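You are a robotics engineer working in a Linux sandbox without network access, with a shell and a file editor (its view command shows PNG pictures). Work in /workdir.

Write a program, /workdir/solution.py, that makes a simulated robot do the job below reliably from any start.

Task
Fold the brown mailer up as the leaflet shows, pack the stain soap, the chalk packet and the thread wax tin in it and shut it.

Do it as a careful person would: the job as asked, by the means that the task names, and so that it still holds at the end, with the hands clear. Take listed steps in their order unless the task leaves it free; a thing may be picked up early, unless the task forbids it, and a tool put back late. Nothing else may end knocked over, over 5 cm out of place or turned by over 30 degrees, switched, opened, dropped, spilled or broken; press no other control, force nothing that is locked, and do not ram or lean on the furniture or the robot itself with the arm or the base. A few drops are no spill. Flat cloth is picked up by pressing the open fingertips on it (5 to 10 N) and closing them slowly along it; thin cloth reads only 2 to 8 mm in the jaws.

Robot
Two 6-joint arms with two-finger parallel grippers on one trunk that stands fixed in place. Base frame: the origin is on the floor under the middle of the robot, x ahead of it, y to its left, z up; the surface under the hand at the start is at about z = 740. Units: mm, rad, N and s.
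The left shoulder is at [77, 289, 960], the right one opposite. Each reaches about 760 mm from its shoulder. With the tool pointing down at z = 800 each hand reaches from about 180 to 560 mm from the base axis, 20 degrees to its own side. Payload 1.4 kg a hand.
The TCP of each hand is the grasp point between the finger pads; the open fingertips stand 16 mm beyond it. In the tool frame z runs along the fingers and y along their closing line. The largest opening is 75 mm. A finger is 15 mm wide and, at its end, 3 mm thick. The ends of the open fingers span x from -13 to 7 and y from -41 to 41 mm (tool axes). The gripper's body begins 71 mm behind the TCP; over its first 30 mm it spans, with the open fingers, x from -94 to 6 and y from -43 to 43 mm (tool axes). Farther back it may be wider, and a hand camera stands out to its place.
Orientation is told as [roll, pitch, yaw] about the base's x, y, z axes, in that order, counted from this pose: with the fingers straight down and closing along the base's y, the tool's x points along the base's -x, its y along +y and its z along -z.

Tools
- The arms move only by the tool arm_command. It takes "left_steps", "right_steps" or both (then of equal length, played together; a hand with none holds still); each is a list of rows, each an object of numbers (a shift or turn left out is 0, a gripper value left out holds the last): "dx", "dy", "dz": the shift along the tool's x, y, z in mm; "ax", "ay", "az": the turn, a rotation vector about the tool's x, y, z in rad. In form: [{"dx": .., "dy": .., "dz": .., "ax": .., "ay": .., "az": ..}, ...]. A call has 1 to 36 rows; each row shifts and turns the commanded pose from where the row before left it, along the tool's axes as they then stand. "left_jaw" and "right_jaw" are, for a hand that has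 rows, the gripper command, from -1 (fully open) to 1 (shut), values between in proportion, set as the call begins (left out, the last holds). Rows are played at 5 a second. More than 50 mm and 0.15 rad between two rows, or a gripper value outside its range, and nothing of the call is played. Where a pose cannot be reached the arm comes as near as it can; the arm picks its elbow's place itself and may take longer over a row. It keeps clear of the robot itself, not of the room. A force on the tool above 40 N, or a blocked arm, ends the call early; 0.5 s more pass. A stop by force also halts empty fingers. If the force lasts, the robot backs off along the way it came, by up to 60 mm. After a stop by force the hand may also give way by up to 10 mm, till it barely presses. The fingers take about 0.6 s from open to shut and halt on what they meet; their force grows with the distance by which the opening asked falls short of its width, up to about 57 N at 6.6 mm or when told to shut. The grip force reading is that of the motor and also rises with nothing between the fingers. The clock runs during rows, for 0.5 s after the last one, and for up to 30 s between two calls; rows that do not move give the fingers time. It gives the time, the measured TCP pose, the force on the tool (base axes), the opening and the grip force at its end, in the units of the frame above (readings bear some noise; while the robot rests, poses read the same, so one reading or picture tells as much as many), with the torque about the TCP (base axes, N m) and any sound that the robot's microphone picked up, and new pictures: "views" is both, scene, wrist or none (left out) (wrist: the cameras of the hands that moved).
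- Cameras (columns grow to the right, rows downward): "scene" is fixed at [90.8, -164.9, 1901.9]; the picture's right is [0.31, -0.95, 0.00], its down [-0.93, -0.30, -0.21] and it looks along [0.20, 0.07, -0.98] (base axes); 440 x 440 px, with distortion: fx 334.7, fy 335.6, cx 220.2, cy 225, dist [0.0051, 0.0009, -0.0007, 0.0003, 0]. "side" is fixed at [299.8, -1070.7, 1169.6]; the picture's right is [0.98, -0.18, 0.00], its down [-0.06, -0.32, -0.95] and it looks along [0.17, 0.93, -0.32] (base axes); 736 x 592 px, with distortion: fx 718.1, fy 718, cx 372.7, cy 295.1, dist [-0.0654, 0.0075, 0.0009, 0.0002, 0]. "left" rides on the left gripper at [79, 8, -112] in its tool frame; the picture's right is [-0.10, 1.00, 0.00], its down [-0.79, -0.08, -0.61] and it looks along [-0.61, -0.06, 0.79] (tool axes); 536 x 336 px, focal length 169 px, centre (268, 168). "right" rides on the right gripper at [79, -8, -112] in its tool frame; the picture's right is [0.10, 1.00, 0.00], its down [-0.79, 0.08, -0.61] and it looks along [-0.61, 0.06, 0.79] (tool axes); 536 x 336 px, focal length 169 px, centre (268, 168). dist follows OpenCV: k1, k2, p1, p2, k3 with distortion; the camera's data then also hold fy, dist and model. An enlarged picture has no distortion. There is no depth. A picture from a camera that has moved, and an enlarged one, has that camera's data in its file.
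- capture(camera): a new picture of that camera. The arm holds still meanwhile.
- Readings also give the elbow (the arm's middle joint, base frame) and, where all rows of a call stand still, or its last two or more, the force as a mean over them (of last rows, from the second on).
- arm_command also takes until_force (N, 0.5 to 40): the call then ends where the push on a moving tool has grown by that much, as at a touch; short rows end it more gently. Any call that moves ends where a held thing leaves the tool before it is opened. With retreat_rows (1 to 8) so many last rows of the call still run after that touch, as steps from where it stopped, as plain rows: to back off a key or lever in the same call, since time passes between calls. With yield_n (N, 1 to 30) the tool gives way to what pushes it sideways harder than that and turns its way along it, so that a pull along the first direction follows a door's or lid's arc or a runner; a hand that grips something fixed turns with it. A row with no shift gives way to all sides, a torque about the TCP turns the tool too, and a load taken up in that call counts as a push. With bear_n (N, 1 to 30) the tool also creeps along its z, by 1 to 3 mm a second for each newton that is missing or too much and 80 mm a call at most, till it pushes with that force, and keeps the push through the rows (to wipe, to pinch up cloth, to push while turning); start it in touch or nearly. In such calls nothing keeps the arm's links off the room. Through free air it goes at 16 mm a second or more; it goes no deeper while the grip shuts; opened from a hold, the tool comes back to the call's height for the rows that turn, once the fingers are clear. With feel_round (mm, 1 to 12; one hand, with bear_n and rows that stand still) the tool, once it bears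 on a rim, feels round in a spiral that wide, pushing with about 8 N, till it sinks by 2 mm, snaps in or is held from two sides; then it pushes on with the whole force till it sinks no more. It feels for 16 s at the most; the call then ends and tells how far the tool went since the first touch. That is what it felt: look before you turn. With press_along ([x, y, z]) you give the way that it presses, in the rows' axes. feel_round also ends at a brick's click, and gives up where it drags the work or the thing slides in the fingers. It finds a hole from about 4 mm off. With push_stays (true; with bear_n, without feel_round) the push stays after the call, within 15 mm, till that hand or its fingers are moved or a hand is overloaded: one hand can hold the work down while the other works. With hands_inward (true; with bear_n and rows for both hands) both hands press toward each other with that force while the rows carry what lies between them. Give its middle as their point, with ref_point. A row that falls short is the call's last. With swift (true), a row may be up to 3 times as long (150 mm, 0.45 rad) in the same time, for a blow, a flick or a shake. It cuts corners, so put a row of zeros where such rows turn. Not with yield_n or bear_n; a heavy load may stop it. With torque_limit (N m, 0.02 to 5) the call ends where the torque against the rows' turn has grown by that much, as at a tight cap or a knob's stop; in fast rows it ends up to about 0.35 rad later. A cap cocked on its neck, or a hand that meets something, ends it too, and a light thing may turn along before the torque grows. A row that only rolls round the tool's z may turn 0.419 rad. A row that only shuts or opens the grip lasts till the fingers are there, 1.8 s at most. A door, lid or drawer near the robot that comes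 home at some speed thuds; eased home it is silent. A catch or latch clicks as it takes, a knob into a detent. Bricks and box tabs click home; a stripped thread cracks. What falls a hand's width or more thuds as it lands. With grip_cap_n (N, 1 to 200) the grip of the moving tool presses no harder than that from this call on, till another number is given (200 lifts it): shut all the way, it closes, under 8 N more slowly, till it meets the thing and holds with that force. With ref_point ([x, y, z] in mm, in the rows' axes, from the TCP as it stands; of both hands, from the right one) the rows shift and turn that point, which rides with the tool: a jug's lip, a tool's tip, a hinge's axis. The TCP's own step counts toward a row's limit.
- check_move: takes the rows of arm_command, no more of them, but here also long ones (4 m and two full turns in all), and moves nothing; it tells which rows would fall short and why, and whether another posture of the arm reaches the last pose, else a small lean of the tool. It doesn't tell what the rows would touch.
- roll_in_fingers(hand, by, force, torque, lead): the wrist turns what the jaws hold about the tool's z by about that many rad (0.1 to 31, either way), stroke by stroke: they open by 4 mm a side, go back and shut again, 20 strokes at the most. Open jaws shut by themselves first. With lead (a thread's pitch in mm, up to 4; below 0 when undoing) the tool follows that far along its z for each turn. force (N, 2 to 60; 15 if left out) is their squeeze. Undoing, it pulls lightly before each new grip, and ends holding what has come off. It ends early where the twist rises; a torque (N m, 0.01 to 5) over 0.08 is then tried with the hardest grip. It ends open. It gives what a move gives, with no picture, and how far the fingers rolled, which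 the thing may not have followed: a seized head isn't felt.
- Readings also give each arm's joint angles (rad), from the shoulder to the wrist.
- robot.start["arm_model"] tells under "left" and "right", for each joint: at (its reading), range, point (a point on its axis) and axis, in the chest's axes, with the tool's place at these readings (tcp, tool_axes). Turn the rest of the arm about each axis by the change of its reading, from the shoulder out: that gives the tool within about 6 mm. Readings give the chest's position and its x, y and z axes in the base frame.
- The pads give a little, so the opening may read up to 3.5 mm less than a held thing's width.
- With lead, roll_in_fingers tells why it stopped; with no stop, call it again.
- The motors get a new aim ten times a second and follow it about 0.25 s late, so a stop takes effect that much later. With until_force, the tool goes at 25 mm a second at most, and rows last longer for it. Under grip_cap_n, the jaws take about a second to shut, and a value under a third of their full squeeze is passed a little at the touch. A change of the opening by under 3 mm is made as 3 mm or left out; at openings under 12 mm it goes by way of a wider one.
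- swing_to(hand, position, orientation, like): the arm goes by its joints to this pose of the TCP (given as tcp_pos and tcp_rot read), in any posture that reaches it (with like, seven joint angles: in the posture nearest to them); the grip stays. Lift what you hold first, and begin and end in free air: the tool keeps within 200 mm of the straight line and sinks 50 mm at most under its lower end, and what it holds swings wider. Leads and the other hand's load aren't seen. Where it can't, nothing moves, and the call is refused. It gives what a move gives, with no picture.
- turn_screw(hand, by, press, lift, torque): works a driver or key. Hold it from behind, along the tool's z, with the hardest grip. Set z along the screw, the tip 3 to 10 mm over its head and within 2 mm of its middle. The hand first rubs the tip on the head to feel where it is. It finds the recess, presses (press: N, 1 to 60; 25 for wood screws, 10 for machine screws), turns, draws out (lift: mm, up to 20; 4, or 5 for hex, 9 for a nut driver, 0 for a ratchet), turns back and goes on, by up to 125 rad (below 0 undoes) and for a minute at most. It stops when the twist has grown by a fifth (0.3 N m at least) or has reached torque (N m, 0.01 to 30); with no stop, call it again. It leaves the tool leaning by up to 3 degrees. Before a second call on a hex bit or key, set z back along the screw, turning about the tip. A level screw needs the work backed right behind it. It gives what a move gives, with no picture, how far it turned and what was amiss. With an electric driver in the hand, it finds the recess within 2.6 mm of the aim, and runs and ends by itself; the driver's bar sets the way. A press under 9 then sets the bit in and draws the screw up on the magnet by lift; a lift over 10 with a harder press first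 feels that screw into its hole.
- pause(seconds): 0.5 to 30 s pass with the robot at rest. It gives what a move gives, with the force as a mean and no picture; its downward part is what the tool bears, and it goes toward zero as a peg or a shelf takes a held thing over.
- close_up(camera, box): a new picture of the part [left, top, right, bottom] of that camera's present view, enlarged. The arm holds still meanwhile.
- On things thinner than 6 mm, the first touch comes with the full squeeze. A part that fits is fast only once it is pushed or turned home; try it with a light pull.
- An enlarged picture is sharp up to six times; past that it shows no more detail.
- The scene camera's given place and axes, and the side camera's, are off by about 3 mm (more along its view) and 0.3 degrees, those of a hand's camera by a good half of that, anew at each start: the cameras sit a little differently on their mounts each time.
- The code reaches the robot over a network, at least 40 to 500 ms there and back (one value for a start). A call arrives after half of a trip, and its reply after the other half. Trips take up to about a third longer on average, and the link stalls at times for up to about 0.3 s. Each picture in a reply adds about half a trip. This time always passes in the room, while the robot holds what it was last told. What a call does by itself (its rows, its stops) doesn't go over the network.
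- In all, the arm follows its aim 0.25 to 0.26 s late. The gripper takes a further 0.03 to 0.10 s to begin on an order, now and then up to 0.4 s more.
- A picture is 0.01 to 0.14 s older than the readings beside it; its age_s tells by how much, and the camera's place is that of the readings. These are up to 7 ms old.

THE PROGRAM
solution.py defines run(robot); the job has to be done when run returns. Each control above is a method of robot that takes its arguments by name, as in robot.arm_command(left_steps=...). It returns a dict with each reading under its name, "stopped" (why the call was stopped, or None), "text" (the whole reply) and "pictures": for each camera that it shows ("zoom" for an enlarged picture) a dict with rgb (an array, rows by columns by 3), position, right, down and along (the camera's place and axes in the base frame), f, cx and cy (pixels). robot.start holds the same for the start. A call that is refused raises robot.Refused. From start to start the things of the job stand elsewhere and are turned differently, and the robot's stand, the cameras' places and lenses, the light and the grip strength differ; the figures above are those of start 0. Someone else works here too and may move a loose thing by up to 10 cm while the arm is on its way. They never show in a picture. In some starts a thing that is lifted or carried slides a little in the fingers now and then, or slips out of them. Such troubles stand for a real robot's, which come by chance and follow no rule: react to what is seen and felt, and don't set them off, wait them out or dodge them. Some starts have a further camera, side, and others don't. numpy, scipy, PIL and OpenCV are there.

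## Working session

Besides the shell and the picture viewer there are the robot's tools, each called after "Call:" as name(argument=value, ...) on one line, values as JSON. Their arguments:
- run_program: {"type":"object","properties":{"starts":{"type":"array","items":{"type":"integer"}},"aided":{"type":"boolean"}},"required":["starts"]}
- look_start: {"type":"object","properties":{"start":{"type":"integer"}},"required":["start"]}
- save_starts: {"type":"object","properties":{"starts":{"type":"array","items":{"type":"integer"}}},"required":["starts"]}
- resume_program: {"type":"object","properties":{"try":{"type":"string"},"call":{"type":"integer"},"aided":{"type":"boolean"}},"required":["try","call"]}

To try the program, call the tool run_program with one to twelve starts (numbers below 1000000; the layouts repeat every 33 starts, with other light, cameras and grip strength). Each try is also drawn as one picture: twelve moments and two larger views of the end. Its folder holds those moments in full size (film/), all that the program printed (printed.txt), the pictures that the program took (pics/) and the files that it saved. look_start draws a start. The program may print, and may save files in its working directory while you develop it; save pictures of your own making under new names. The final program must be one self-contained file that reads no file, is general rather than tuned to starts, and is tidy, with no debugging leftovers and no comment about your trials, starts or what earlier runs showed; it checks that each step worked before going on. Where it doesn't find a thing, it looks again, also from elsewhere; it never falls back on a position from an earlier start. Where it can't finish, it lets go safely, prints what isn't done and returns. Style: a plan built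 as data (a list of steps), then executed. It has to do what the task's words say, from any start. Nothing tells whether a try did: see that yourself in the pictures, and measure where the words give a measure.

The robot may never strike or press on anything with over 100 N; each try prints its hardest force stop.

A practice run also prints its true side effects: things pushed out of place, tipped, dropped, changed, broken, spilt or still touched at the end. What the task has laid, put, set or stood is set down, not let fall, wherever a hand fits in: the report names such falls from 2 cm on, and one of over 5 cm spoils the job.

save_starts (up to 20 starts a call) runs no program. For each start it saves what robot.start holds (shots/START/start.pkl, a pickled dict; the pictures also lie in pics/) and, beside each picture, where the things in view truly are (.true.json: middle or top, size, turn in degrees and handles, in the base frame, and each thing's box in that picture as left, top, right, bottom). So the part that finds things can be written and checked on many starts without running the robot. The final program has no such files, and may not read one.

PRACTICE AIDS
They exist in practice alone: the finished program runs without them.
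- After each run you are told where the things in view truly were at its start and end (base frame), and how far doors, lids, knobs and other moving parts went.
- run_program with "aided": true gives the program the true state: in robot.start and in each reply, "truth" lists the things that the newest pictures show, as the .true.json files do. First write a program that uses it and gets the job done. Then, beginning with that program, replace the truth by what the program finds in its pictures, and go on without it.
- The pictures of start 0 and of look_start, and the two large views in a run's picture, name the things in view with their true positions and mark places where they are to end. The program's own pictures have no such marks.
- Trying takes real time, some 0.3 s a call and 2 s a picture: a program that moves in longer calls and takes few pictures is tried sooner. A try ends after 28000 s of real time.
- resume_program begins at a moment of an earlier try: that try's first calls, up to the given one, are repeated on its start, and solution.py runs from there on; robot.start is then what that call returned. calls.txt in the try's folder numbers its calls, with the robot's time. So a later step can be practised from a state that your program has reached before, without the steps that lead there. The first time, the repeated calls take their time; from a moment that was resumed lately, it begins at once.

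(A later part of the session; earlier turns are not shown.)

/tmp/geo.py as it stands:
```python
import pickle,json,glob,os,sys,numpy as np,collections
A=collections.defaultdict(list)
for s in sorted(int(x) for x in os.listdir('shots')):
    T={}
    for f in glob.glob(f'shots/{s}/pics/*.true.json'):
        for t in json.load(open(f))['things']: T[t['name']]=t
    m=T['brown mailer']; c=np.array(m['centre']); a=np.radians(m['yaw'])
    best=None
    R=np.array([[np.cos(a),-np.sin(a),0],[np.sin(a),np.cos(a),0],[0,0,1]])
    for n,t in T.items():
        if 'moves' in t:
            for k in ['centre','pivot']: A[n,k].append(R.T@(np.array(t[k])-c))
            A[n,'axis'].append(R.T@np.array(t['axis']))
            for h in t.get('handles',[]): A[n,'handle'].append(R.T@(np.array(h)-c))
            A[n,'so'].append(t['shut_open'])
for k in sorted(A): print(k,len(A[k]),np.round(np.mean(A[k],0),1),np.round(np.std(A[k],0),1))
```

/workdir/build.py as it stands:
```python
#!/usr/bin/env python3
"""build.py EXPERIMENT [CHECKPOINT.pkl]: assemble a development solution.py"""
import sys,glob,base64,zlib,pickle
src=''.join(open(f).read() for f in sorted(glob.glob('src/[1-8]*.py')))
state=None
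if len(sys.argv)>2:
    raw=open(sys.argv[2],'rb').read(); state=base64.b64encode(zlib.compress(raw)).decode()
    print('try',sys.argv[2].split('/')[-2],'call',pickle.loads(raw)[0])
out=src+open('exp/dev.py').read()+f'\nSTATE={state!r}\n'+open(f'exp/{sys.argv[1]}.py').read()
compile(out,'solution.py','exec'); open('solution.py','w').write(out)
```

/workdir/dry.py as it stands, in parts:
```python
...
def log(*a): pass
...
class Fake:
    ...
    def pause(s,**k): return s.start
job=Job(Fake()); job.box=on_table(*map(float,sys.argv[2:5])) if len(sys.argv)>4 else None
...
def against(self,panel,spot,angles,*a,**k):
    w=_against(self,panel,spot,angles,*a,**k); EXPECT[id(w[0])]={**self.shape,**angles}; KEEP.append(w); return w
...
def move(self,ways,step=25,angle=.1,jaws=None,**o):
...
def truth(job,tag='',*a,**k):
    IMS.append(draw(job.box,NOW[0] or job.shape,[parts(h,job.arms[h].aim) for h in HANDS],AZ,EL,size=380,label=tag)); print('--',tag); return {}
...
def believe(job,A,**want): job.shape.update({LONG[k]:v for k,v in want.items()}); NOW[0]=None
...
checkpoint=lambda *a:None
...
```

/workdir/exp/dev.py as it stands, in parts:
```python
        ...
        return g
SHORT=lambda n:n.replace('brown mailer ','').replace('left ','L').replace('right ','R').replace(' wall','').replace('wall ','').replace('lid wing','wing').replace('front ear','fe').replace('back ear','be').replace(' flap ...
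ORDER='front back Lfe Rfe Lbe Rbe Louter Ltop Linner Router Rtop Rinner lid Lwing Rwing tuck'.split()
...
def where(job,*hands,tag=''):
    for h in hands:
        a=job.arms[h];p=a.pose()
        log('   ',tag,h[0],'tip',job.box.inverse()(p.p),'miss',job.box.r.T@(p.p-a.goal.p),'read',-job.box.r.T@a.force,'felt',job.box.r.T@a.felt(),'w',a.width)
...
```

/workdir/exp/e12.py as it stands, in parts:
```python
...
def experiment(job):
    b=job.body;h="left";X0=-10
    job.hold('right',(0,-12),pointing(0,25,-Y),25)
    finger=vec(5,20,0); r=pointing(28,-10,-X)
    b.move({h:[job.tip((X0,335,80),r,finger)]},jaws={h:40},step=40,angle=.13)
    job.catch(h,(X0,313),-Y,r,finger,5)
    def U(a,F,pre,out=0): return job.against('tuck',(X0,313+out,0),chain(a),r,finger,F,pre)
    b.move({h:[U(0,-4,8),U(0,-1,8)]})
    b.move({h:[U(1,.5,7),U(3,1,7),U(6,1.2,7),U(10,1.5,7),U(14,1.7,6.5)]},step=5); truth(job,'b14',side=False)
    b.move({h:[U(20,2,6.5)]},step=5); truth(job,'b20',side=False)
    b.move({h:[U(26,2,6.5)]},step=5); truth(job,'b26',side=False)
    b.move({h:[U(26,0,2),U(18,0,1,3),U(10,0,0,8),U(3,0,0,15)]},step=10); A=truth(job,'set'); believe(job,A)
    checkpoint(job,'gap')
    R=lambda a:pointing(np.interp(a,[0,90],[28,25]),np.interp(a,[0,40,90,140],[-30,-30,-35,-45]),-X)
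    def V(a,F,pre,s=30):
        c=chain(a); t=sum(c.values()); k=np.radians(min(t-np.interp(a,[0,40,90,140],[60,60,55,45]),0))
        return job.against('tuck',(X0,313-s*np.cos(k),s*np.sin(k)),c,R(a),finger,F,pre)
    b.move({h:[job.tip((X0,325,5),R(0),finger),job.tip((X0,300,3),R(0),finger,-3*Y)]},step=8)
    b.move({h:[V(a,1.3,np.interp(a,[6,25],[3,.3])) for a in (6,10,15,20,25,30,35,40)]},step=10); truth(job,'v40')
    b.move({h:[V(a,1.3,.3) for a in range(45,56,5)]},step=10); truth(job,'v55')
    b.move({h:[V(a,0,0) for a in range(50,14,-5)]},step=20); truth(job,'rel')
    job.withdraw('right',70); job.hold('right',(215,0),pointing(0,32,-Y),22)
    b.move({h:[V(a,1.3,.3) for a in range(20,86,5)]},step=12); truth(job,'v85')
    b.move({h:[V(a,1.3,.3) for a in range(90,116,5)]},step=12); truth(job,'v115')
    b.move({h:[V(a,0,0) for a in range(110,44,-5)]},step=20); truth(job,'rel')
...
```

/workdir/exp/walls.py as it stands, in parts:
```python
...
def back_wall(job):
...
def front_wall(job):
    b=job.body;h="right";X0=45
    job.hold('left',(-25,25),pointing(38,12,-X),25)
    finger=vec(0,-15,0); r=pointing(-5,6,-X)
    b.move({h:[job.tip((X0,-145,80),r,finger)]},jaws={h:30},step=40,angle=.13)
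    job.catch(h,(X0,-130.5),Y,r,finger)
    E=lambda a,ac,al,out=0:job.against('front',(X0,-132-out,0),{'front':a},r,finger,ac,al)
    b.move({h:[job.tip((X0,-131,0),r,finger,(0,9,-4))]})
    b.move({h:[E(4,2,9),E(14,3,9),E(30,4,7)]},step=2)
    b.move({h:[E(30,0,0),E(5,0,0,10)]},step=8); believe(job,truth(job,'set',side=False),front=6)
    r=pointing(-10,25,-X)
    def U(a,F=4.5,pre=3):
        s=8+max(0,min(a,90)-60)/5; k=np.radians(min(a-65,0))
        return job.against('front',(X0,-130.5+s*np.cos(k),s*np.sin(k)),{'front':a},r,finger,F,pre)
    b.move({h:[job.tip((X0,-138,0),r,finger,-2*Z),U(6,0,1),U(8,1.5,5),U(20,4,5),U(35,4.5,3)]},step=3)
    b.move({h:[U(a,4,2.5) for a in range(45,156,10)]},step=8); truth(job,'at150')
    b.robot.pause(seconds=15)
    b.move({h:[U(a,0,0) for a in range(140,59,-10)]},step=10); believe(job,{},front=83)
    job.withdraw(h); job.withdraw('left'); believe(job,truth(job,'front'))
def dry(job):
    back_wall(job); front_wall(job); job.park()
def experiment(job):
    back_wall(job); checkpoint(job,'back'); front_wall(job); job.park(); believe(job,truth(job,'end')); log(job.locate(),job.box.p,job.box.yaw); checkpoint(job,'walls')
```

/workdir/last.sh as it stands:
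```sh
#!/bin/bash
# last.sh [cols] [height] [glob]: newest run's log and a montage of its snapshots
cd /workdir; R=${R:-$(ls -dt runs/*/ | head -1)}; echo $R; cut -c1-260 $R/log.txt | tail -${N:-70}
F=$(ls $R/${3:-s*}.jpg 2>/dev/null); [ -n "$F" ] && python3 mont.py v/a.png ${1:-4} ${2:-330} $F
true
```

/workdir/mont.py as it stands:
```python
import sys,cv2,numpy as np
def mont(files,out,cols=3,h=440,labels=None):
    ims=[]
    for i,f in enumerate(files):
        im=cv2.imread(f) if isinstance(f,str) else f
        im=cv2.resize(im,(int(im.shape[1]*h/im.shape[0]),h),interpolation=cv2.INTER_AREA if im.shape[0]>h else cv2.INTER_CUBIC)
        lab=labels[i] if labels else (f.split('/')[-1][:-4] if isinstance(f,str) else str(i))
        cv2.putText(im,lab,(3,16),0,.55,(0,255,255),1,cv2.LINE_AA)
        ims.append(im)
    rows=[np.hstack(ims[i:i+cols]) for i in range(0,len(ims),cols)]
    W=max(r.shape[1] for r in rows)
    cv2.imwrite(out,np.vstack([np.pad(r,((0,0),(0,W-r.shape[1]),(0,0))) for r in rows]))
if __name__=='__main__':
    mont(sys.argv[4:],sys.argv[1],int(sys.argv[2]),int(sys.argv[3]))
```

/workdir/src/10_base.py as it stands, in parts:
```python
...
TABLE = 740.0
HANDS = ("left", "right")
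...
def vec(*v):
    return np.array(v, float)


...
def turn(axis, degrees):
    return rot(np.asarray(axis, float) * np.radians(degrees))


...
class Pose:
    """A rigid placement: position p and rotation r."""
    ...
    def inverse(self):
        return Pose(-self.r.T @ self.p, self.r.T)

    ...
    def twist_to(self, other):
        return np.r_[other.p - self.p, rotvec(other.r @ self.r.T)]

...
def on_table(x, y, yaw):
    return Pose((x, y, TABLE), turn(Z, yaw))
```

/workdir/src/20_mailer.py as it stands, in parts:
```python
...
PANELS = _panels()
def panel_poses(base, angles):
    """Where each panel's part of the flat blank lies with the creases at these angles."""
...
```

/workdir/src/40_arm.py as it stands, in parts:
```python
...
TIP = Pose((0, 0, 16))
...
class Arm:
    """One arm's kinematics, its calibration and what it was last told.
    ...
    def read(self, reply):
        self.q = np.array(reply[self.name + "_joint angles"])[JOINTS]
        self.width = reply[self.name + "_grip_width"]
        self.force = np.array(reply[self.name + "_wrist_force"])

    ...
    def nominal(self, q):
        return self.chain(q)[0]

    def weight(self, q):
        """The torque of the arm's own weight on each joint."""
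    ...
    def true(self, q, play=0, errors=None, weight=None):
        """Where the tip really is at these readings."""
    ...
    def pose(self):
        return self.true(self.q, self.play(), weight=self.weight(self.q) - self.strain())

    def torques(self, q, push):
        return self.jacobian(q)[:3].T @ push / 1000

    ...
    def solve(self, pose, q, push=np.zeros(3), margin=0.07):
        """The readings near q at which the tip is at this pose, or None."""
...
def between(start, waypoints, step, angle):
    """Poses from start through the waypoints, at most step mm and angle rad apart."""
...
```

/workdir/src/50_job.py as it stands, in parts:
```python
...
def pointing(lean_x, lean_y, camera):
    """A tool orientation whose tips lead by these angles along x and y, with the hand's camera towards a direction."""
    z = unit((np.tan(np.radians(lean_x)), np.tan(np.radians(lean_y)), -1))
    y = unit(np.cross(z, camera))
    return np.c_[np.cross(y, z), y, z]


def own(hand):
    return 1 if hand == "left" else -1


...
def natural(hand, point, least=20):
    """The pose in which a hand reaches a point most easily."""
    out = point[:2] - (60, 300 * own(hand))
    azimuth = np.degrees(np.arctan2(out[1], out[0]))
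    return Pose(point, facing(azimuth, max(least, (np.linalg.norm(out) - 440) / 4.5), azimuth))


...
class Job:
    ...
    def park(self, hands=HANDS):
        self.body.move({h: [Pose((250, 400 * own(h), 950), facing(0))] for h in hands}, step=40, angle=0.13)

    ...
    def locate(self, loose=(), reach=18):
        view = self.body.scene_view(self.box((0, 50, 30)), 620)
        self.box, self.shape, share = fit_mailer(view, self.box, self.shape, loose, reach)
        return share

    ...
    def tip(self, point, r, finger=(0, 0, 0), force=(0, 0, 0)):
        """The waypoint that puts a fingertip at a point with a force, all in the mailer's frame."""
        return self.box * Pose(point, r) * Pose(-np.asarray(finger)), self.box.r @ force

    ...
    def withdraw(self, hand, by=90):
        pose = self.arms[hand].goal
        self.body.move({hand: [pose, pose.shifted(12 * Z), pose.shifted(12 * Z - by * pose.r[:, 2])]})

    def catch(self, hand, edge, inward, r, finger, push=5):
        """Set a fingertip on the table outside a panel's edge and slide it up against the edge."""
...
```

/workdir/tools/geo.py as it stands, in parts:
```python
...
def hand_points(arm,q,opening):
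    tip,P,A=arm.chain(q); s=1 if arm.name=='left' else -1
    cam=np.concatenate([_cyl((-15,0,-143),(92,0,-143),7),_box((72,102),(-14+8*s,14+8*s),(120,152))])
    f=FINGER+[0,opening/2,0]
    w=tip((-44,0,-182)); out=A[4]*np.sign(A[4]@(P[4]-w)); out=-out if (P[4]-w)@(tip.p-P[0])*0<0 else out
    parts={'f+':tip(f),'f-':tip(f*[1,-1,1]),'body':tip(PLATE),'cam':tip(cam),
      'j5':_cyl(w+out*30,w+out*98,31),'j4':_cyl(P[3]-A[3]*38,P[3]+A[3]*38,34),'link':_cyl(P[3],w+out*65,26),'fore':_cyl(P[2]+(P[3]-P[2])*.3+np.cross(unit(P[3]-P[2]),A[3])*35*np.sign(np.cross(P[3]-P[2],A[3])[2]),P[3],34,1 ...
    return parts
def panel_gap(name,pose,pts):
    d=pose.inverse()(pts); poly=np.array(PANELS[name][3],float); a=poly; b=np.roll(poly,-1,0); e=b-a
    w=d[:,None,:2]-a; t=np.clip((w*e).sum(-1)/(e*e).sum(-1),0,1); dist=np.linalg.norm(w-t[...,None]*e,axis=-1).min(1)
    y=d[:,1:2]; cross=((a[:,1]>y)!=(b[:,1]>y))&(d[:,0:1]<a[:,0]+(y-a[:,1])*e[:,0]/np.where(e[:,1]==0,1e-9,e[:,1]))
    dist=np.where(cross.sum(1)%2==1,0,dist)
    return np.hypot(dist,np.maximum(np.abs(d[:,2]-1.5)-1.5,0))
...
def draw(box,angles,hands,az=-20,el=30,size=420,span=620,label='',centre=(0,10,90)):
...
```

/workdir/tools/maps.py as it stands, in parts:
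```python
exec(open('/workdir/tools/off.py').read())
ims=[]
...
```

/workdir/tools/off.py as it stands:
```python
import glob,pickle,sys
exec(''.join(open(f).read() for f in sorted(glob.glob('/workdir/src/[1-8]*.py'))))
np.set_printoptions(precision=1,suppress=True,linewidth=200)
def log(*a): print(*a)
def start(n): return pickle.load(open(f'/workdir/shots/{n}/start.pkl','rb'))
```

View /workdir/v/a.png

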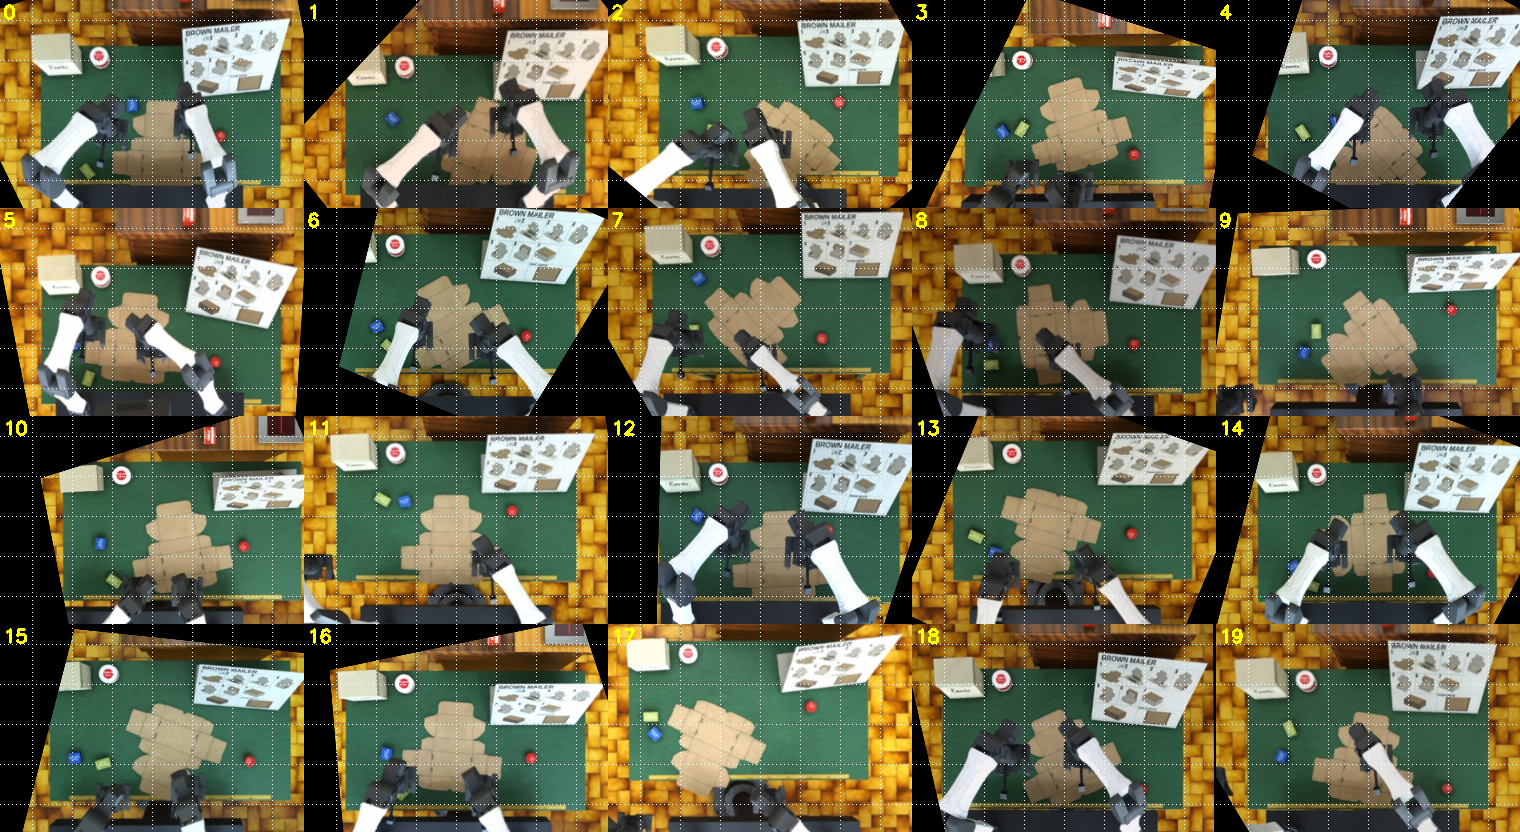

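```bash
cd /workdir && cat > tools/fit.py <<'E'
# offline optimiser of hand orientations: frames = [(angles, {hand:(point,r,finger,force,opening,contacts)})]
exec(open('/workdir/tools/off.py').read()); exec(open('/workdir/tools/geo.py').read())
ARMS={h:Arm(h,start(14)) for h in HANDS}
LONG={n.replace('left ','L').replace('right ','R').replace('front ear','fe').replace('back ear','be'):n for n in PANELS}
SHORTN={v:k for k,v in LONG.items()}
def ang(**k): return {LONG[a]:v for a,v in k.items()}
SEED={}
def ik(h,pose,F):
    a=ARMS[h]; q=SEED.get(h)
    for q0 in ([q] if q is not None else [])+[None]:
        if q0 is None:
            q0=a.zero.copy(); p0=a.true(q0)
            for p in between(p0,[natural(h,vec(330,200*own(h),900)),pose],120,.5)[:-1]:
                q1=a.solve(p,q0,F,margin=-1); q0=q0 if q1 is None else q1
        q=a.solve(pose,q0,F,margin=-1)
        if q is not None and np.abs(q[3:]).max()<2.4: return q
    return None
_C={}
def parts_of(h,q,F,opening):
    a=ARMS[h]; fix=a.true(q,weight=a.weight(q)-a.torques(q,F))*a.nominal(q).inverse()
    return {k:fix(v[::2]) for k,v in hand_points(a,q,opening).items()}
def evaluate(box,frames,lim=25,ims=None,view=(-20,30)):
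    """worst margins: name -> value (positive is good)"""
    W={}
    def put(k,v): W[k]=min(W.get(k,999),v)
    for fi,(A,hands) in enumerate(frames):
        cloud={};PP=[]
        for h,(point,r,finger,force,opening,contacts) in hands.items():
            a=ARMS[h]; pose=box*Pose(point,r)*Pose(-np.asarray(finger,float)); F=box.r@np.asarray(force,float)
            key=(h,pose.p.round(2).tobytes(),pose.r.round(4).tobytes(),opening)
            if key not in _C:
                if len(_C)>300: _C.clear()
                q=ik(h,pose,F)
                if q is None: _C[key]=None
                else:
                    SEED[h]=q; c=q+a.torques(q,F)/a.STIFFNESS
                    _C[key]=(q,c,parts_of(h,q,F,opening),np.concatenate([v[::3] for v in hand_points(a,c,opening).values()]))
            if _C[key] is None:
                w=pose((-44,0,-182)); put(h[0]+':reach',-50-abs(np.linalg.norm(w-ARMS[h].points[1])-400)/5); continue
            q,c,P,p=_C[key]; cloud[h]=p; PP.append(P)
            put(h[0]+':joint',np.degrees(np.minimum(c-a.low,a.high-c)[[0,1,3,4,5]].min())*1.5-6); put(h[0]+':elbow',(np.degrees(q[2])-25))
            d=np.stack([p[:,0]-135,np.abs(p[:,1])-470,np.maximum(875-p[:,2],p[:,2]-925)],-1)
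            put(h[0]+':body',np.minimum(np.linalg.norm(np.maximum(d,0),axis=-1)+np.minimum(d.max(-1),0),np.where(p[:,2]<925,np.hypot(p[:,0],p[:,1])-90,999)).min()-20)
            tipp=box(point); Q={k:(v[np.linalg.norm(v-tipp,axis=1)>contacts.get('near',45)] if k in('f+','f-') and False else v) for k,v in P.items()}
            poses=panel_poses(box,A)
            for k,pts in P.items():
                fin=k in('f+','f-')
                if not(fin and 'table' in contacts): put(f'{h[0]}:{k}/table',pts[:,2].min()-TABLE)
                for n,pp in poses.items():
                    if fin and (SHORTN[n] in contacts or (k,SHORTN[n]) in contacts): continue
                    d=pp.inverse()(pts); poly=np.array(PANELS[n][3]); m=(np.abs(d[:,2])<lim+3)&(d[:,:2]>poly.min(0)-lim).all(1)&(d[:,:2]<poly.max(0)+lim).all(1)
                    if m.any():
                        g=panel_gap(n,pp,pts[m]); put(f'{h[0]}:{k}/{SHORTN[n]}@{fi}',g.min()-.3*(g<4).sum())
        if len(cloud)==2:
            d=cKDTree(cloud['left']).query(cloud['right'],distance_upper_bound=90)[0]; put(f'arms@{fi}',min(d.min(),90)-22-.3*(d<15).sum())
        if ims is not None: ims.append(draw(box,A,PP,*view,size=380,label=str(fi)))
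    return W
def show(W,n=6): return ' '.join(f'{k}={v:.0f}' for k,v in sorted(W.items(),key=lambda t:t[1])[:n])
def optimise(make,params,boxes,iters=150,seed=0,cap=25,draw_to='/workdir/v/d.png',view=(-20,30)):
    """params: name -> (start, low, high)"""
    rng=np.random.default_rng(seed); names=list(params); x=np.array([params[n][0] for n in names],float); lo,hi=(np.array([params[n][i] for n in names],float) for i in(1,2)); x0=x.copy()
    def f(x):
        W={}
        for i,b in enumerate(boxes):
            for k,v in evaluate(b,make(**dict(zip(names,x)))).items(): W[f'{i}|{k}']=v
        v=np.minimum(np.array(list(W.values())),cap); v=v[v<cap] if (v<cap).any() else np.array([cap])
        return v.min()-.02*(cap-v).sum()-.5*np.sum(((x-x0)/(hi-lo+1e-9))**2),W
    best,W=f(x)
    for it in range(iters):
        s=.3*(1-it/iters)+.04; m=rng.random(len(x))<max(.35,1.5/len(x))
        y=np.clip(x+m*rng.normal(size=len(x))*s*(hi-lo),lo,hi)
        if (y==x).all(): continue
        v,W2=f(y)
        if v>best: best,W,x=v,W2,y
    print({n:round(float(v)) for n,v in zip(names,x)},'\n  ',show(W,8))
    if draw_to:
        ims=[]; evaluate(boxes[0],make(**dict(zip(names,x))),ims=ims,view=view)
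        while len(ims)%4: ims.append(ims[0]*0)
        cv2.imwrite(draw_to,np.vstack([np.hstack(ims[i:i+4]) for i in range(0,len(ims),4)]))
    return dict(zip(names,x))
def on(panel,spot,A): return panel_poses(Pose(),A)[LONG[panel]](spot)
def cam(az): return turn(Z,az)@X
def hold(point,r,force=22,*contacts): return (vec(*point),r,(0,0,0),(0,0,-force),0,dict.fromkeys(('table','floor','Router','Louter','Rtop','Ltop','Rinner','Linner')+contacts))
E
cat > tools/o1.py <<'E'
exec(open('/workdir/tools/fit.py').read())
import time; t=time.time()
def make(hx,hy,lx,ly,az,X0,px,X1):
    H=hold((hx,hy,3),pointing(lx,ly,cam(az)),25); F=[]; f=(0,-15,0)
    for a in (0,30):
        A=ang(back=80,lid=22,front=a); F.append((A,{'left':H,'right':(on('front',(X1,-132,0),A),pointing(-5,6,-X),f,(0,9,0),30,dict.fromkeys(['table','front','floor']))}))
    for a in (90,120,148):
        A=ang(back=80,lid=22,front=min(a,142)); F.append((A,{'left':H,'right':(on('front',(X0,-116,0),ang(front=a)),pointing(px,25,-X),f,(0,3,-4),30,dict.fromkeys(['front']))}))
    return F
optimise(make,dict(hx=(-70,-100,-30),hy=(18,0,35),lx=(18,5,45),ly=(10,0,25),az=(180,140,230),X0=(45,20,70),px=(-10,-25,0),X1=(-30,-45,0)),[on_table(378,-20,-28),on_table(430,-20,-28)],iters=120)
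print(time.time()-t)
E
python3 tools/o1.py
```

```text
{'hx': -78, 'hy': 24, 'lx': 31, 'ly': 6, 'az': 177, 'X0': 27, 'px': -23, 'X1': -44} 
   0|l:body/Lwing@0=9 0|l:body/Lwing@1=9 0|l:body/Lwing@2=9 0|l:body/Lwing@3=9 0|l:body/Lwing@4=9 1|l:body/Lwing@0=9 1|l:body/Lwing@1=9 1|l:body/Lwing@2=9
16.488847017288208
```

```bash
cd /workdir && python3 - <<'E'
s=open('exp/walls.py').read()
s=s.replace('''    b=job.body;h="right";X0=45
    job.hold('left',(-25,25),pointing(38,12,-X),25)
    finger=vec(0,-15,0); r=pointing(-5,6,-X)
''','''    b=job.body;h="right";X0=-35
    r=pointing(28,7,-X); b.move({'left':[job.tip((-40,60,300),r),job.tip((-110,-20,280),r),job.tip((-125,-5,130),r)]},step=40,angle=.13)
    job.hold('left',(-78,22),r,25)
    finger=vec(0,-15,0); r=pointing(-5,6,-X)
''').replace("r=pointing(-10,25,-X)\n","r=pointing(-18,25,-X); X0=35\n    b.move({h:[job.tip((X0,-145,12),r,finger)]})\n")
s=s.replace("def dry(job):\n    back_wall(job); front_wall(job); job.park()","def dry(job):\n    back_wall(job); front_wall(job); clear(job)").replace("front_wall(job); job.park();","front_wall(job); clear(job);")
s+='''def clear(job):
    job.body.move({'left':[job.tip((-190,-30,200),pointing(15,0,-X))]},step=40,angle=.13); job.park()
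'''
open('exp/walls.py','w').write(s)
E
./dry.py walls 378 -22 -28 2>&1 | tail -22; ./build.py walls runs/029_start14/ck_slid.pkl
```

```text
-- back
          l arms 159 body 3 J 21 | 
          l arms 207 body 0 J 47 | l:body/tuck=3
          l arms 197 body 6 J 45 | l:body/lid=3 l:body/tuck=1 l:body/Lwing=4 l:f+/floor=0 l:f-/floor=0
          r arms 67 body 50 J 48 | 
          r arms 57 body 50 J 50 | r:f+/front=8 r:f-/front=7
          r arms 61 body 50 J 49 | r:f+/front=0 r:f-/front=4
          r arms 50 body 50 J 49 | r:f+/front=0 r:f-/front=0
          r arms 32 body 50 J 52 | r:f+/front=0 r:f-/front=1
          r arms 30 body 50 J 53 | r:f+/front=2 r:f-/front=0
          r arms 50 body 50 J 48 | r:f-/front=1 r:f+/front=2
-- set
          r arms 85 body 50 J 49 | r:f+/front=5
          r arms 115 body 50 J 52 | r:f+/front=0 r:f-/table=-5 r:f-/front=0
          r arms 49 body 50 J 54 | r:f-/front=0 l:f-/front=5 l:f-/Lfe=7
-- at150
          r arms 55 body 50 J 53 | l:f-/front=8 r:f-/front=0
          r arms 107 body 50 J 32 | r:f-/front=0
          l arms 112 body 0 J 48 | l:f+/floor=0 l:f-/floor=0 l:body/lid=3 l:body/Lwing=4 l:body/tuck=0
-- front
          l arms 132 body 2 J 30 | 
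          lr arms 209 body 65 J 16 | 
try 029_start14 call 49
```

```bash
cd /workdir && cat > tools/o1.py <<'E'
exec(open('/workdir/tools/fit.py').read())
BOX=[on_table(378,-20,-28),on_table(430,-20,-28)]
def make(hx,hy,lx,ly,az,X0,px):
    H=hold((hx,hy,3),pointing(lx,ly,cam(az)),25); F=[]; f=(0,-15,0)
    for a in (0,30):
        A=ang(front=a); F.append((A,{'left':H,'right':(on('front',(X0,-132,0),A),pointing(-5,6,-X),f,(0,9,0),30,dict.fromkeys(['table','front','floor']))}))
    for a in (90,120,148):
        A=ang(front=min(a,142)); F.append((A,{'left':H,'right':(on('front',(X0,-116,0),ang(front=a)),pointing(px,25,-X),f,(0,3,-4),30,dict.fromkeys(['front']))}))
    return F
optimise(make,dict(hx=(-10,-30,20),hy=(40,20,48),lx=(25,5,45),ly=(-20,-35,0),az=(150,90,230),X0=(45,25,60),px=(-10,-25,0)),BOX,iters=100)
def make(hx,hy,lx,ly,az,X0,p0,p1,q0,q1,d):
    H=hold((hx,hy,3),pointing(lx,ly,cam(az)),25); F=[]
    for a in (45,75,110,145):
        t=(a-45)/100; A=ang(front=80,back=min(a,138),lid=22)
        F.append((A,{'right':H,'left':(on('lid',(X0,130+d,-2),ang(back=a,lid=22)),pointing(p0+(p1-p0)*t,q0+(q1-q0)*t,-X),(0,0,0),(0,-2,-1),0,dict.fromkeys(['lid']))}))
    return F
optimise(make,dict(hx=(210,190,230),hy=(0,-30,30),lx=(0,-15,20),ly=(32,15,50),az=(-90,-130,-50),X0=(10,-10,60),p0=(35,10,55),p1=(25,5,45),q0=(-58,-68,-40),q1=(-20,-45,0),d=(35,20,60)),BOX,iters=200,view=(-60,20))
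E
python3 tools/o1.py
```

```text
{'hx': -17, 'hy': 26, 'lx': 11, 'ly': -26, 'az': 189, 'X0': 42, 'px': -7} 
   1|r:f-/Rfe@2=26 0|r:f-/Rfe@2=26 0|l:f+/back@0=26 0|l:f+/back@1=26 0|l:f+/back@2=26 0|l:f+/back@3=26 0|l:f+/back@4=26 1|l:f+/back@0=26
{'hx': 228, 'hy': 0, 'lx': 3, 'ly': 39, 'az': -89, 'X0': -6, 'p0': 38, 'p1': 19, 'q0': -66, 'q1': -11, 'd': 29} 
   0|l:joint=25 1|l:joint=25 0|l:body/lid@0=26 1|l:body/lid@0=26 0|l:body/tuck@0=26 1|l:body/tuck@0=26 0|r:body/Rfe@0=27 0|r:body/Rfe@1=27
```

```bash
cd /workdir && cat > exp/walls.py <<'E'
def chain(a):
    lid=np.interp(a,[0,14,26,40,140],[10,25,40,45,46])
    return {'back':a,'lid':lid,'tuck':3}
def front_wall(job):
    b=job.body;h="right";X0=42
    job.hold('left',(-12,28),pointing(14,-25,-X),25)
    finger=vec(0,-15,0); r=pointing(-5,6,-X)
    b.move({h:[job.tip((X0,-145,80),r,finger)]},jaws={h:30},step=40,angle=.13)
    job.catch(h,(X0,-130.5),Y,r,finger)
    E=lambda a,ac,al,out=0:job.against('front',(X0,-132-out,0),{'front':a},r,finger,ac,al)
    b.move({h:[job.tip((X0,-131,0),r,finger,(0,9,-4))]})
    b.move({h:[E(4,2,9),E(14,3,9),E(30,4,7)]},step=2)
    b.move({h:[E(30,0,0),E(5,0,0,10)]},step=8); believe(job,truth(job,'set',side=False),front=6)
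    r=pointing(-8,25,-X)
    def U(a,F=4.5,pre=3):
        s=8+max(0,min(a,90)-60)/5; k=np.radians(min(a-65,0))
        return job.against('front',(X0,-130.5+s*np.cos(k),s*np.sin(k)),{'front':a},r,finger,F,pre)
    b.move({h:[job.tip((X0,-138,0),r,finger,-2*Z),U(6,0,1),U(8,1.5,5),U(20,4,5),U(35,4.5,3)]},step=3)
    b.move({h:[U(a,4.3,2.5) for a in range(45,156,10)]},step=8); truth(job,'at150',side=False)
    b.robot.pause(seconds=15)
    b.move({h:[U(a,0,0) for a in range(140,59,-10)]},step=10); believe(job,{},front=83)
    job.withdraw(h); job.withdraw('left'); believe(job,truth(job,'front',side=False))
def back_wall(job):
    b=job.body;h="left";X0=-10
    finger=vec(5,20,0); r=pointing(28,-10,-X)
    b.move({h:[job.tip((X0,335,80),r,finger)]},jaws={h:40},step=40,angle=.13)
    job.hold('right',(0,-12),pointing(0,25,-Y),25)
    job.catch(h,(X0,313),-Y,r,finger,5)
    def U(a,lid,F,pre,out=0): return job.against('tuck',(X0,313+out,0),{'back':a,'lid':lid,'tuck':min(lid/3,6)},r,finger,F,pre)
    b.move({h:[U(0,0,-4,8),U(0,0,-1,8)]})
    b.move({h:[U(1,1,.5,7),U(3,3,1,7),U(6,6,1.2,7),U(10,11,1.5,7),U(12,15,1.3,6.5),U(11,27,1.3,6.5),U(10,38,1.3,6.5)]},step=5)
    b.move({h:[U(10,38,0,2),U(6,28,0,1,3),U(2,16,0,0,8),U(0,4,0,0,15)]},step=10); believe(job,truth(job,'gap',side=False),lid=10)
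    job.withdraw('right',90); job.hold('right',(220,0),pointing(3,38,-Y),26)
    R=lambda a:pointing(np.interp(a,[0,90],[28,25]),np.interp(a,[0,40,80,140],[-30,-30,-35,-15]),-X)
    def V(a,F,pre,s=32):
        c=chain(a); t=sum(c.values()); k=np.radians(min(t-60,0))
        return job.against('tuck',(X0,313-s*np.cos(k),s*np.sin(k)),c,R(a),finger,F,pre)
    b.move({h:[job.tip((X0,325,5),R(0),finger),job.tip((X0,300,3),R(0),finger,-2*Y)]},step=8)
    b.move({h:[V(a,1.3,np.interp(a,[2,20],[2,.3])) for a in (2,5,10,15,20,25,30,35,40)]},step=10)
    b.move({h:[V(a,1.3,.3) for a in range(45,116,5)]},step=15); truth(job,'v115',side=False)
    b.move({h:[V(a,0,0) for a in range(110,29,-10)]},step=25); believe(job,truth(job,'rel',side=False),back=55,lid=22,tuck=1)
    R=lambda a:pointing(np.interp(a,[45,145],[38,20]),np.interp(a,[45,145],[-62,-15]),-X)
    def W(a,F,pre,off=2,d=30): return job.against('lid',(0,130+d,-off),{'back':a,'lid':22},R(a),(0,0,0),F,pre)
    a0=job.shape['back']
    b.move({h:[W(a0-10,0,0,40,170),W(a0-10,0,0,30,60),W(a0-8,0,0,10)]},jaws={h:0},step=30,angle=.13); truth(job,'behind',side=False)
    b.move({h:[W(a,np.interp(a,[a0,a0+40],[.5,3]),1) for a in range(int(a0),156,10)]},step=10); truth(job,'w150')
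    b.robot.pause(seconds=15)
    b.move({h:[W(a,0,0) for a in range(145,64,-10)]+[W(65,0,0,30,60),W(65,0,0,50,200)]},step=20); believe(job,{},back=83)
    job.withdraw('right'); believe(job,truth(job,'back'))
def clear(job):
    job.body.move({'left':[job.tip((-250,220,280),pointing(0,-20,-X))]},step=40,angle=.13); job.park()
def dry(job):
    front_wall(job); back_wall(job); clear(job)
def experiment(job):
    front_wall(job); checkpoint(job,'front'); back_wall(job); clear(job); believe(job,truth(job,'end')); log(job.locate(),job.box.p,job.box.yaw); checkpoint(job,'walls')
E
./dry.py walls 378 -22 -28 2>&1 | tail -22; ./build.py walls runs/029_start14/ck_slid.pkl
```

```text
-- gap
          r arms 232 body 144 J 58 | r:f+/floor=0 r:f-/floor=0
          r arms 287 body 174 J 60 | 
          r arms 307 body 242 J 54 | r:f+/Rinner=0 r:f-/Rinner=0
          l arms 328 body 242 J 46 | l:f-/tuck=0 l:f+/tuck=5
          l arms 230 body 199 J 39 | l:f+/tuck=0 l:f-/tuck=0 r:f+/Rinner=0 r:f-/Rinner=0
          l arms 52 body 64 J 40 | l:f+/tuck=0 r:f+/Rinner=0 r:f-/Rinner=0 l:f-/tuck=8
-- v115
          l arms 52 body 76 J 39 | l:f+/tuck=0 r:f+/Rinner=0 r:f-/Rinner=0 l:f-/tuck=7
-- rel
   !! UNREACHABLE left  [ -0.  214.8 190.1] [ -2.8  58.4  46.4  90.7  26.9 -28.4]
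          l arms 224 body 215 J -3 | r:f+/Rinner=0 r:f-/Rinner=0 l:f-/lid=7
-- behind
          l arms 99 body 109 J 27 | l:f+/lid=0 l:f-/lid=0 r:f+/Rinner=0 r:f-/Rinner=0
-- w150
          l arms 98 body 117 J 17 | l:f+/lid=0 l:f-/lid=0 r:f+/Rinner=0 r:f-/Rinner=0
          r arms 251 body 247 J 60 | r:f+/Rinner=0 r:f-/Rinner=0
-- back
   !! UNREACHABLE left  [-107.1  181.5  268.9] [  1.4  22.2  75.2  87.1  49.9 -22.3]
          l arms 291 body 155 J -9 | 
   !! UNREACHABLE left  [-262.2  238.5  266. ] [ -8.8   0.9  95.7  92.1  76.7 -32.2]
          lr arms 467 body 114 J -4 | 
try 029_start14 call 49
```

```bash
cd /workdir && python3 - <<'E'
s=open('exp/walls.py').read()
s=s.replace("[W(a0-10,0,0,40,170),W(a0-10,0,0,30,60),W(a0-8,0,0,10)]","[job.tip((0,260,170),pointing(33,-40,-X)),W(a0-10,0,0,30,50),W(a0-8,0,0,10)]")
s=s.replace("+[W(65,0,0,30,60),W(65,0,0,50,200)]","+[W(65,0,0,30,40),job.tip((-20,220,140),pointing(33,-35,-X))]")
s=s.replace("job.tip((-250,220,280),pointing(0,-20,-X))","job.tip((-200,260,200),pointing(10,-5,-X))")
open('exp/walls.py','w').write(s)
E
./dry.py walls 378 -22 -28 2>&1 | tail -9; ./build.py walls runs/029_start14/ck_slid.pkl
```

```text
          l arms 224 body 215 J 24 | r:f+/Rinner=0 r:f-/Rinner=0 l:f-/lid=7
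-- behind
          l arms 99 body 109 J 27 | l:f+/lid=0 l:f-/lid=0 r:f+/Rinner=0 r:f-/Rinner=0
-- w150
          l arms 98 body 117 J 33 | l:f+/lid=0 l:f-/lid=0 r:f+/Rinner=0 r:f-/Rinner=0
          r arms 278 body 212 J 60 | r:f+/Rinner=0 r:f-/Rinner=0
-- back
          l arms 347 body 143 J 24 | 
          lr arms 447 body 114 J 16 | 
try 029_start14 call 49
```

Call:
resume_program(try="029_start14", call=49, aided=true)

```text
start 14: the program ran to its end; ended at 209 s after 32 calls; force stops 0; side effects: order box flap is still touched; order box right inner is still touched; picture: runs/034_start14/film.png
truly, at the start (base frame, mm): brown mailer middle [464.0, -52.0, 741.0], turned 4.0 degrees; stain soap middle [251.0, 278.0, 749.0], turned -108.0 degrees; brown mailer inside top [464.0, -48.0, 743.0], turned 4.0 degrees; chalk packet middle [346.0, 364.0, 748.0], turned -63.0 degrees; thread wax tin middle [315.0, -324.0, 748.0], turned 17.0 degrees; brown mailer left lid wing middle [334.0, 131.0, 741.0], turned to 0.0 degrees (shut 90.0, open 0.0); brown mailer left front ear middle [343.0, -154.0, 741.0], turned to -0.0 degrees (shut 90.0, open 0.0); brown mailer left back ear middle [331.0, 35.0, 741.0], turned to 0.0 degrees (shut 90.0, open 0.0); brown mailer left wall top middle [288.0, -63.0, 741.0], turned to 0.0 degrees (shut 90.0, open 0.0); brown mailer left outer wall middle [326.0, -60.0, 741.0], turned to 0.0 degrees (shut 90.0, open 0.0); brown mailer left inner wall middle [251.0, -65.0, 741.0], turned to 0.0 degrees (shut 90.0, open 0.0); brown mailer lid middle [452.0, 138.0, 741.0], turned to -0.0 degrees (shut 90.0, open 0.0); brown mailer tuck flap middle [446.0, 229.0, 741.0], turned to -0.0 degrees (shut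 90.0, open 0.0); brown mailer back wall middle [458.0, 44.0, 741.0], turned to -0.0 degrees (shut 90.0, open 0.0); brown mailer front wall middle [470.0, -147.0, 741.0], turned to 0.0 degrees (shut 90.0, open 0.0); brown mailer right lid wing middle [570.0, 146.0, 741.0], turned to 0.0 degrees (shut 90.0, open 0.0)
truly, at the end (base frame, mm): brown mailer middle [381.0, -21.0, 742.0], turned -28.0 degrees; stain soap middle [251.0, 278.0, 749.0], turned -108.0 degrees; brown mailer inside top [383.0, -17.0, 744.0], turned -28.0 degrees; chalk packet middle [346.0, 364.0, 748.0], turned -63.0 degrees; thread wax tin middle [315.0, -324.0, 748.0], turned 17.0 degrees; brown mailer right inner wall middle [568.0, -122.0, 741.0], turned to 0.4 degrees (shut 90.0, open 0.0); brown mailer tuck flap middle [514.0, 226.0, 760.0], turned to 0.2 degrees (shut 90.0, open 0.0); brown mailer right wall top middle [536.0, -104.0, 742.0], turned to 0.1 degrees (shut 90.0, open 0.0); brown mailer right outer wall middle [502.0, -86.0, 742.0], turned to -0.5 degrees (shut 90.0, open 0.0); brown mailer right front ear middle [459.0, -143.0, 774.0], turned to -8.2 degrees (shut 90.0, open 0.0); brown mailer lid middle [471.0, 146.0, 749.0], turned to 7.5 degrees (shut 90.0, open 0.0); brown mailer right back ear middle [538.0, 2.0, 742.0], turned to 0.0 degrees (shut 90.0, open 0.0); brown mailer left lid wing middle [368.0, 203.0, 749.0], turned to 0.1 degrees (shut 90.0, open 0.0); brown mailer right lid wing middle [575.0, 91.0, 749.0], turned to 0.1 degrees (shut 90.0, open 0.0); brown mailer back wall middle [427.0, 64.0, 742.0], turned to -0.6 degrees (shut 90.0, open 0.0); brown mailer front wall middle [349.0, -80.0, 776.0], turned to 81.2 degrees (shut 90.0, open 0.0)
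truly, parts that move: brown mailer left lid wing turns from 90 (shut) to 0 (open) degrees: 0 at the start, 0 to 0.1 on the way, 0.1 at the end; brown mailer left front ear turns from 90 (shut) to 0 (open) degrees: -0 at the start, -20.2 to 0.2 on the way, -8.2 at the end; brown mailer left back ear turns from 90 (shut) to 0 (open) degrees: 0 at the start, 0 to 0.1 on the way, 0.1 at the end; brown mailer left wall top turns from 90 (shut) to 0 (open) degrees: 0 at the start, 0 to 0 on the way, -0 at the end; brown mailer left outer wall turns from 90 (shut) to 0 (open) degrees: 0 at the start, 0 to 0 on the way, 0 at the end; brown mailer left inner wall turns from 90 (shut) to 0 (open) degrees: 0 at the start, 0 to 0 on the way, 0 at the end; brown mailer lid turns from 90 (shut) to 0 (open) degrees: -0 at the start, -0 to 41.5 on the way, 7.5 at the end; brown mailer tuck flap turns from 90 (shut) to 0 (open) degrees: -0 at the start, -0 to 6.2 on the way, 0.2 at the end
```

```bash
cd /workdir && ./last.sh 6 230
```

```text
runs/034_start14/
  land [  42.7 -137.9    0.8] catch [  44.7 -130.2    0.6] felt [-0.4  4.7 -4.3]
[59] set: front=7 | ? Linner,Rtop,Rinner,Rwing,tuck | ([381.0, -21.0, 741.0], -28.0, 0)
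[62] at150: front=142 Lfe=-13 Rfe=-13 | ? Linner,Rinner,Lwing,Rwing,tuck | ([381.0, -21.0, 741.0], -28.0, 0)
[67] front: front=81 Lfe=-8 Rfe=-8 | ? Linner,Rtop,Rinner,Rwing,tuck | ([381.0, -21.0, 741.0], -28.0, 0)
checkpoint front at call 67
  land [-13.3 323.2   1. ] catch [-14.1 314.1   1.5] felt [-0.1 -5.2 -4.9]
[78] gap: front=81 Lfe=-8 Rfe=-8 lid=7 | ? Ltop,Linner,Rtop,Rinner,Rwing | ([381.0, -21.0, 741.0], -28.0, 0)
   note 81 ['stops so far: 1']
Traceback (most recent call last):
  File "solution.py", line 850, in run
    try: experiment(job)
         ~~~~~~~~~~^^^^^
  File "solution.py", line 908, in experiment
    front_wall(job); checkpoint(job,'front'); back_wall(job); clear(job); believe(job,truth(job,'end')); log(job.locate(),job.box.p,job.box.yaw); checkpoint(job,'walls')
                                              ~~~~~~~~~^^^^^
  File "solution.py", line 886, in back_wall
    job.withdraw('right',90); job.hold('right',(220,0),pointing(3,38,-Y),26)
                              ~~~~~~~~^^^^^^^^^^^^^^^^^^^^^^^^^^^^^^^^^^^^^^
  File "solution.py", line 741, in hold
    self.body.move({hand: [self.tip(point + 20 * Z, r), self.tip(point + 4 * Z, r),
    ~~~~~~~~~~~~~~^^^^^^^^^^^^^^^^^^^^^^^^^^^^^^^^^^^^^^^^^^^^^^^^^^^^^^^^^^^^^^^^^
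  File "solution.py", line 566, in move
    self.play(commands, **options)
    ~~~~~~~~~^^^^^^^^^^^^^^^^^^^^^
  File "solution.py", line 537, in play
    raise Failed(f"the arm was stopped: {self.reply['stopped'] or [k + str(v) for k, v in self.reply.items() if 'as far as' in k]}")
<run_path>.Failed: the arm was stopped: stopped in row 17 (right hand): the arm was blocked (hand on something outside); the commanded pose is now the measured one
```

View /workdir/v/a.png

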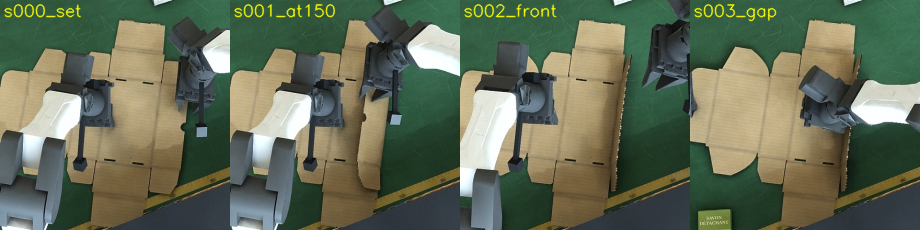

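```bash
cd /workdir && cat > tools/t1.py <<'E'
exec(open('/workdir/tools/fit.py').read())
box=on_table(378,-22,-28)
for h,p,r,F in (('right',(220,0),pointing(3,38,-Y),26),('right',(215,0),pointing(0,32,-Y),22),('right',(0,-12),pointing(0,25,-Y),25),('left',(0,35),pointing(25,-20,-X+Y),25),('left',(-12,28),pointing(14,-25,-X),25)):
    a=ARMS[h]; pose=box*Pose((*p,3),r); q=ik(h,pose,-F*Z); c=q+a.torques(q,-F*Z)/a.STIFFNESS
    t=(a.nominal(q)*TIP.inverse()).twist_to(a.nominal(c)*TIP.inverse()); print(h,p,F,np.degrees(c-q),t[:3],np.linalg.norm(t[:3]).round(),np.linalg.norm(t[3:]).round(2))
E
python3 tools/t1.py; tail -4 runs/034_start14/calls.txt | cut -c1-400
```

```text
right (220, 0) 26 [ 0.   9.6  5.6 13.4  6.5  0.3] [-130.7  -49.8 -104.2] 174.0 0.51
right (215, 0) 22 [0.  8.1 4.6 8.5 4.8 0. ] [-94.4 -39.  -88.3] 135.0 0.38
right (0, -12) 25 [0.  7.  4.2 8.7 1.8 0. ] [-73.2 -65.  -55.3] 112.0 0.35
left (0, 35) 25 [ 0.   7.5  4.6 11.9  2.4  0.4] [-87.5  78.2 -66.7] 135.0 0.42
left (-12, 28) 25 [ 0.   7.3  3.9  3.3 10.3 -2.5] [-44.4  62.8 -67.7] 102.0 0.3
78 197.7 s close_up
79 201.6 s arm_command
80 203.7 s arm_command
81 208.3 s arm_command
```

```bash
cd /workdir && python3 - <<'E'
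s=open('exp/walls.py').read()
s=s.replace("job.hold('right',(220,0),pointing(3,38,-Y),26)","job.hold('right',(215,0),pointing(0,32,-Y),22)")
s=s.replace("def W(a,F,pre,off=2,d=30): return job.against('lid',(0,130+d,-off)","def W(a,F,pre,off=2,d=38): return job.against('lid',(20,130+d,-off)").replace("[.5,3]),1)","[.5,2.7]),1)")
s=s.replace("range(45,156,10)","range(48,149,10)")
s=s.replace("front_wall(job); checkpoint(job,'front'); back_wall","back_wall")
open('exp/walls.py','w').write(s)
E
./dry.py walls 378 -22 -28 2>&1 | tail -9; ./build.py walls runs/034_start14/ck_front.pkl
```

```text
          l arms 199 body 223 J 24 | r:f+/Rinner=0 r:f-/Rinner=0 l:f-/lid=7
-- behind
          l arms 69 body 124 J 27 | l:f+/lid=0 l:f-/lid=0 r:f+/Rinner=0 r:f-/Rinner=0
-- w150
          l arms 72 body 131 J 33 | l:f+/lid=0 l:f-/lid=0 r:f+/Rinner=0 r:f-/Rinner=0
          r arms 269 body 212 J 51 | r:f+/Rinner=0 r:f-/Rinner=0
-- back
          l arms 332 body 143 J 24 | 
          lr arms 438 body 114 J 16 | 
try 034_start14 call 67
```

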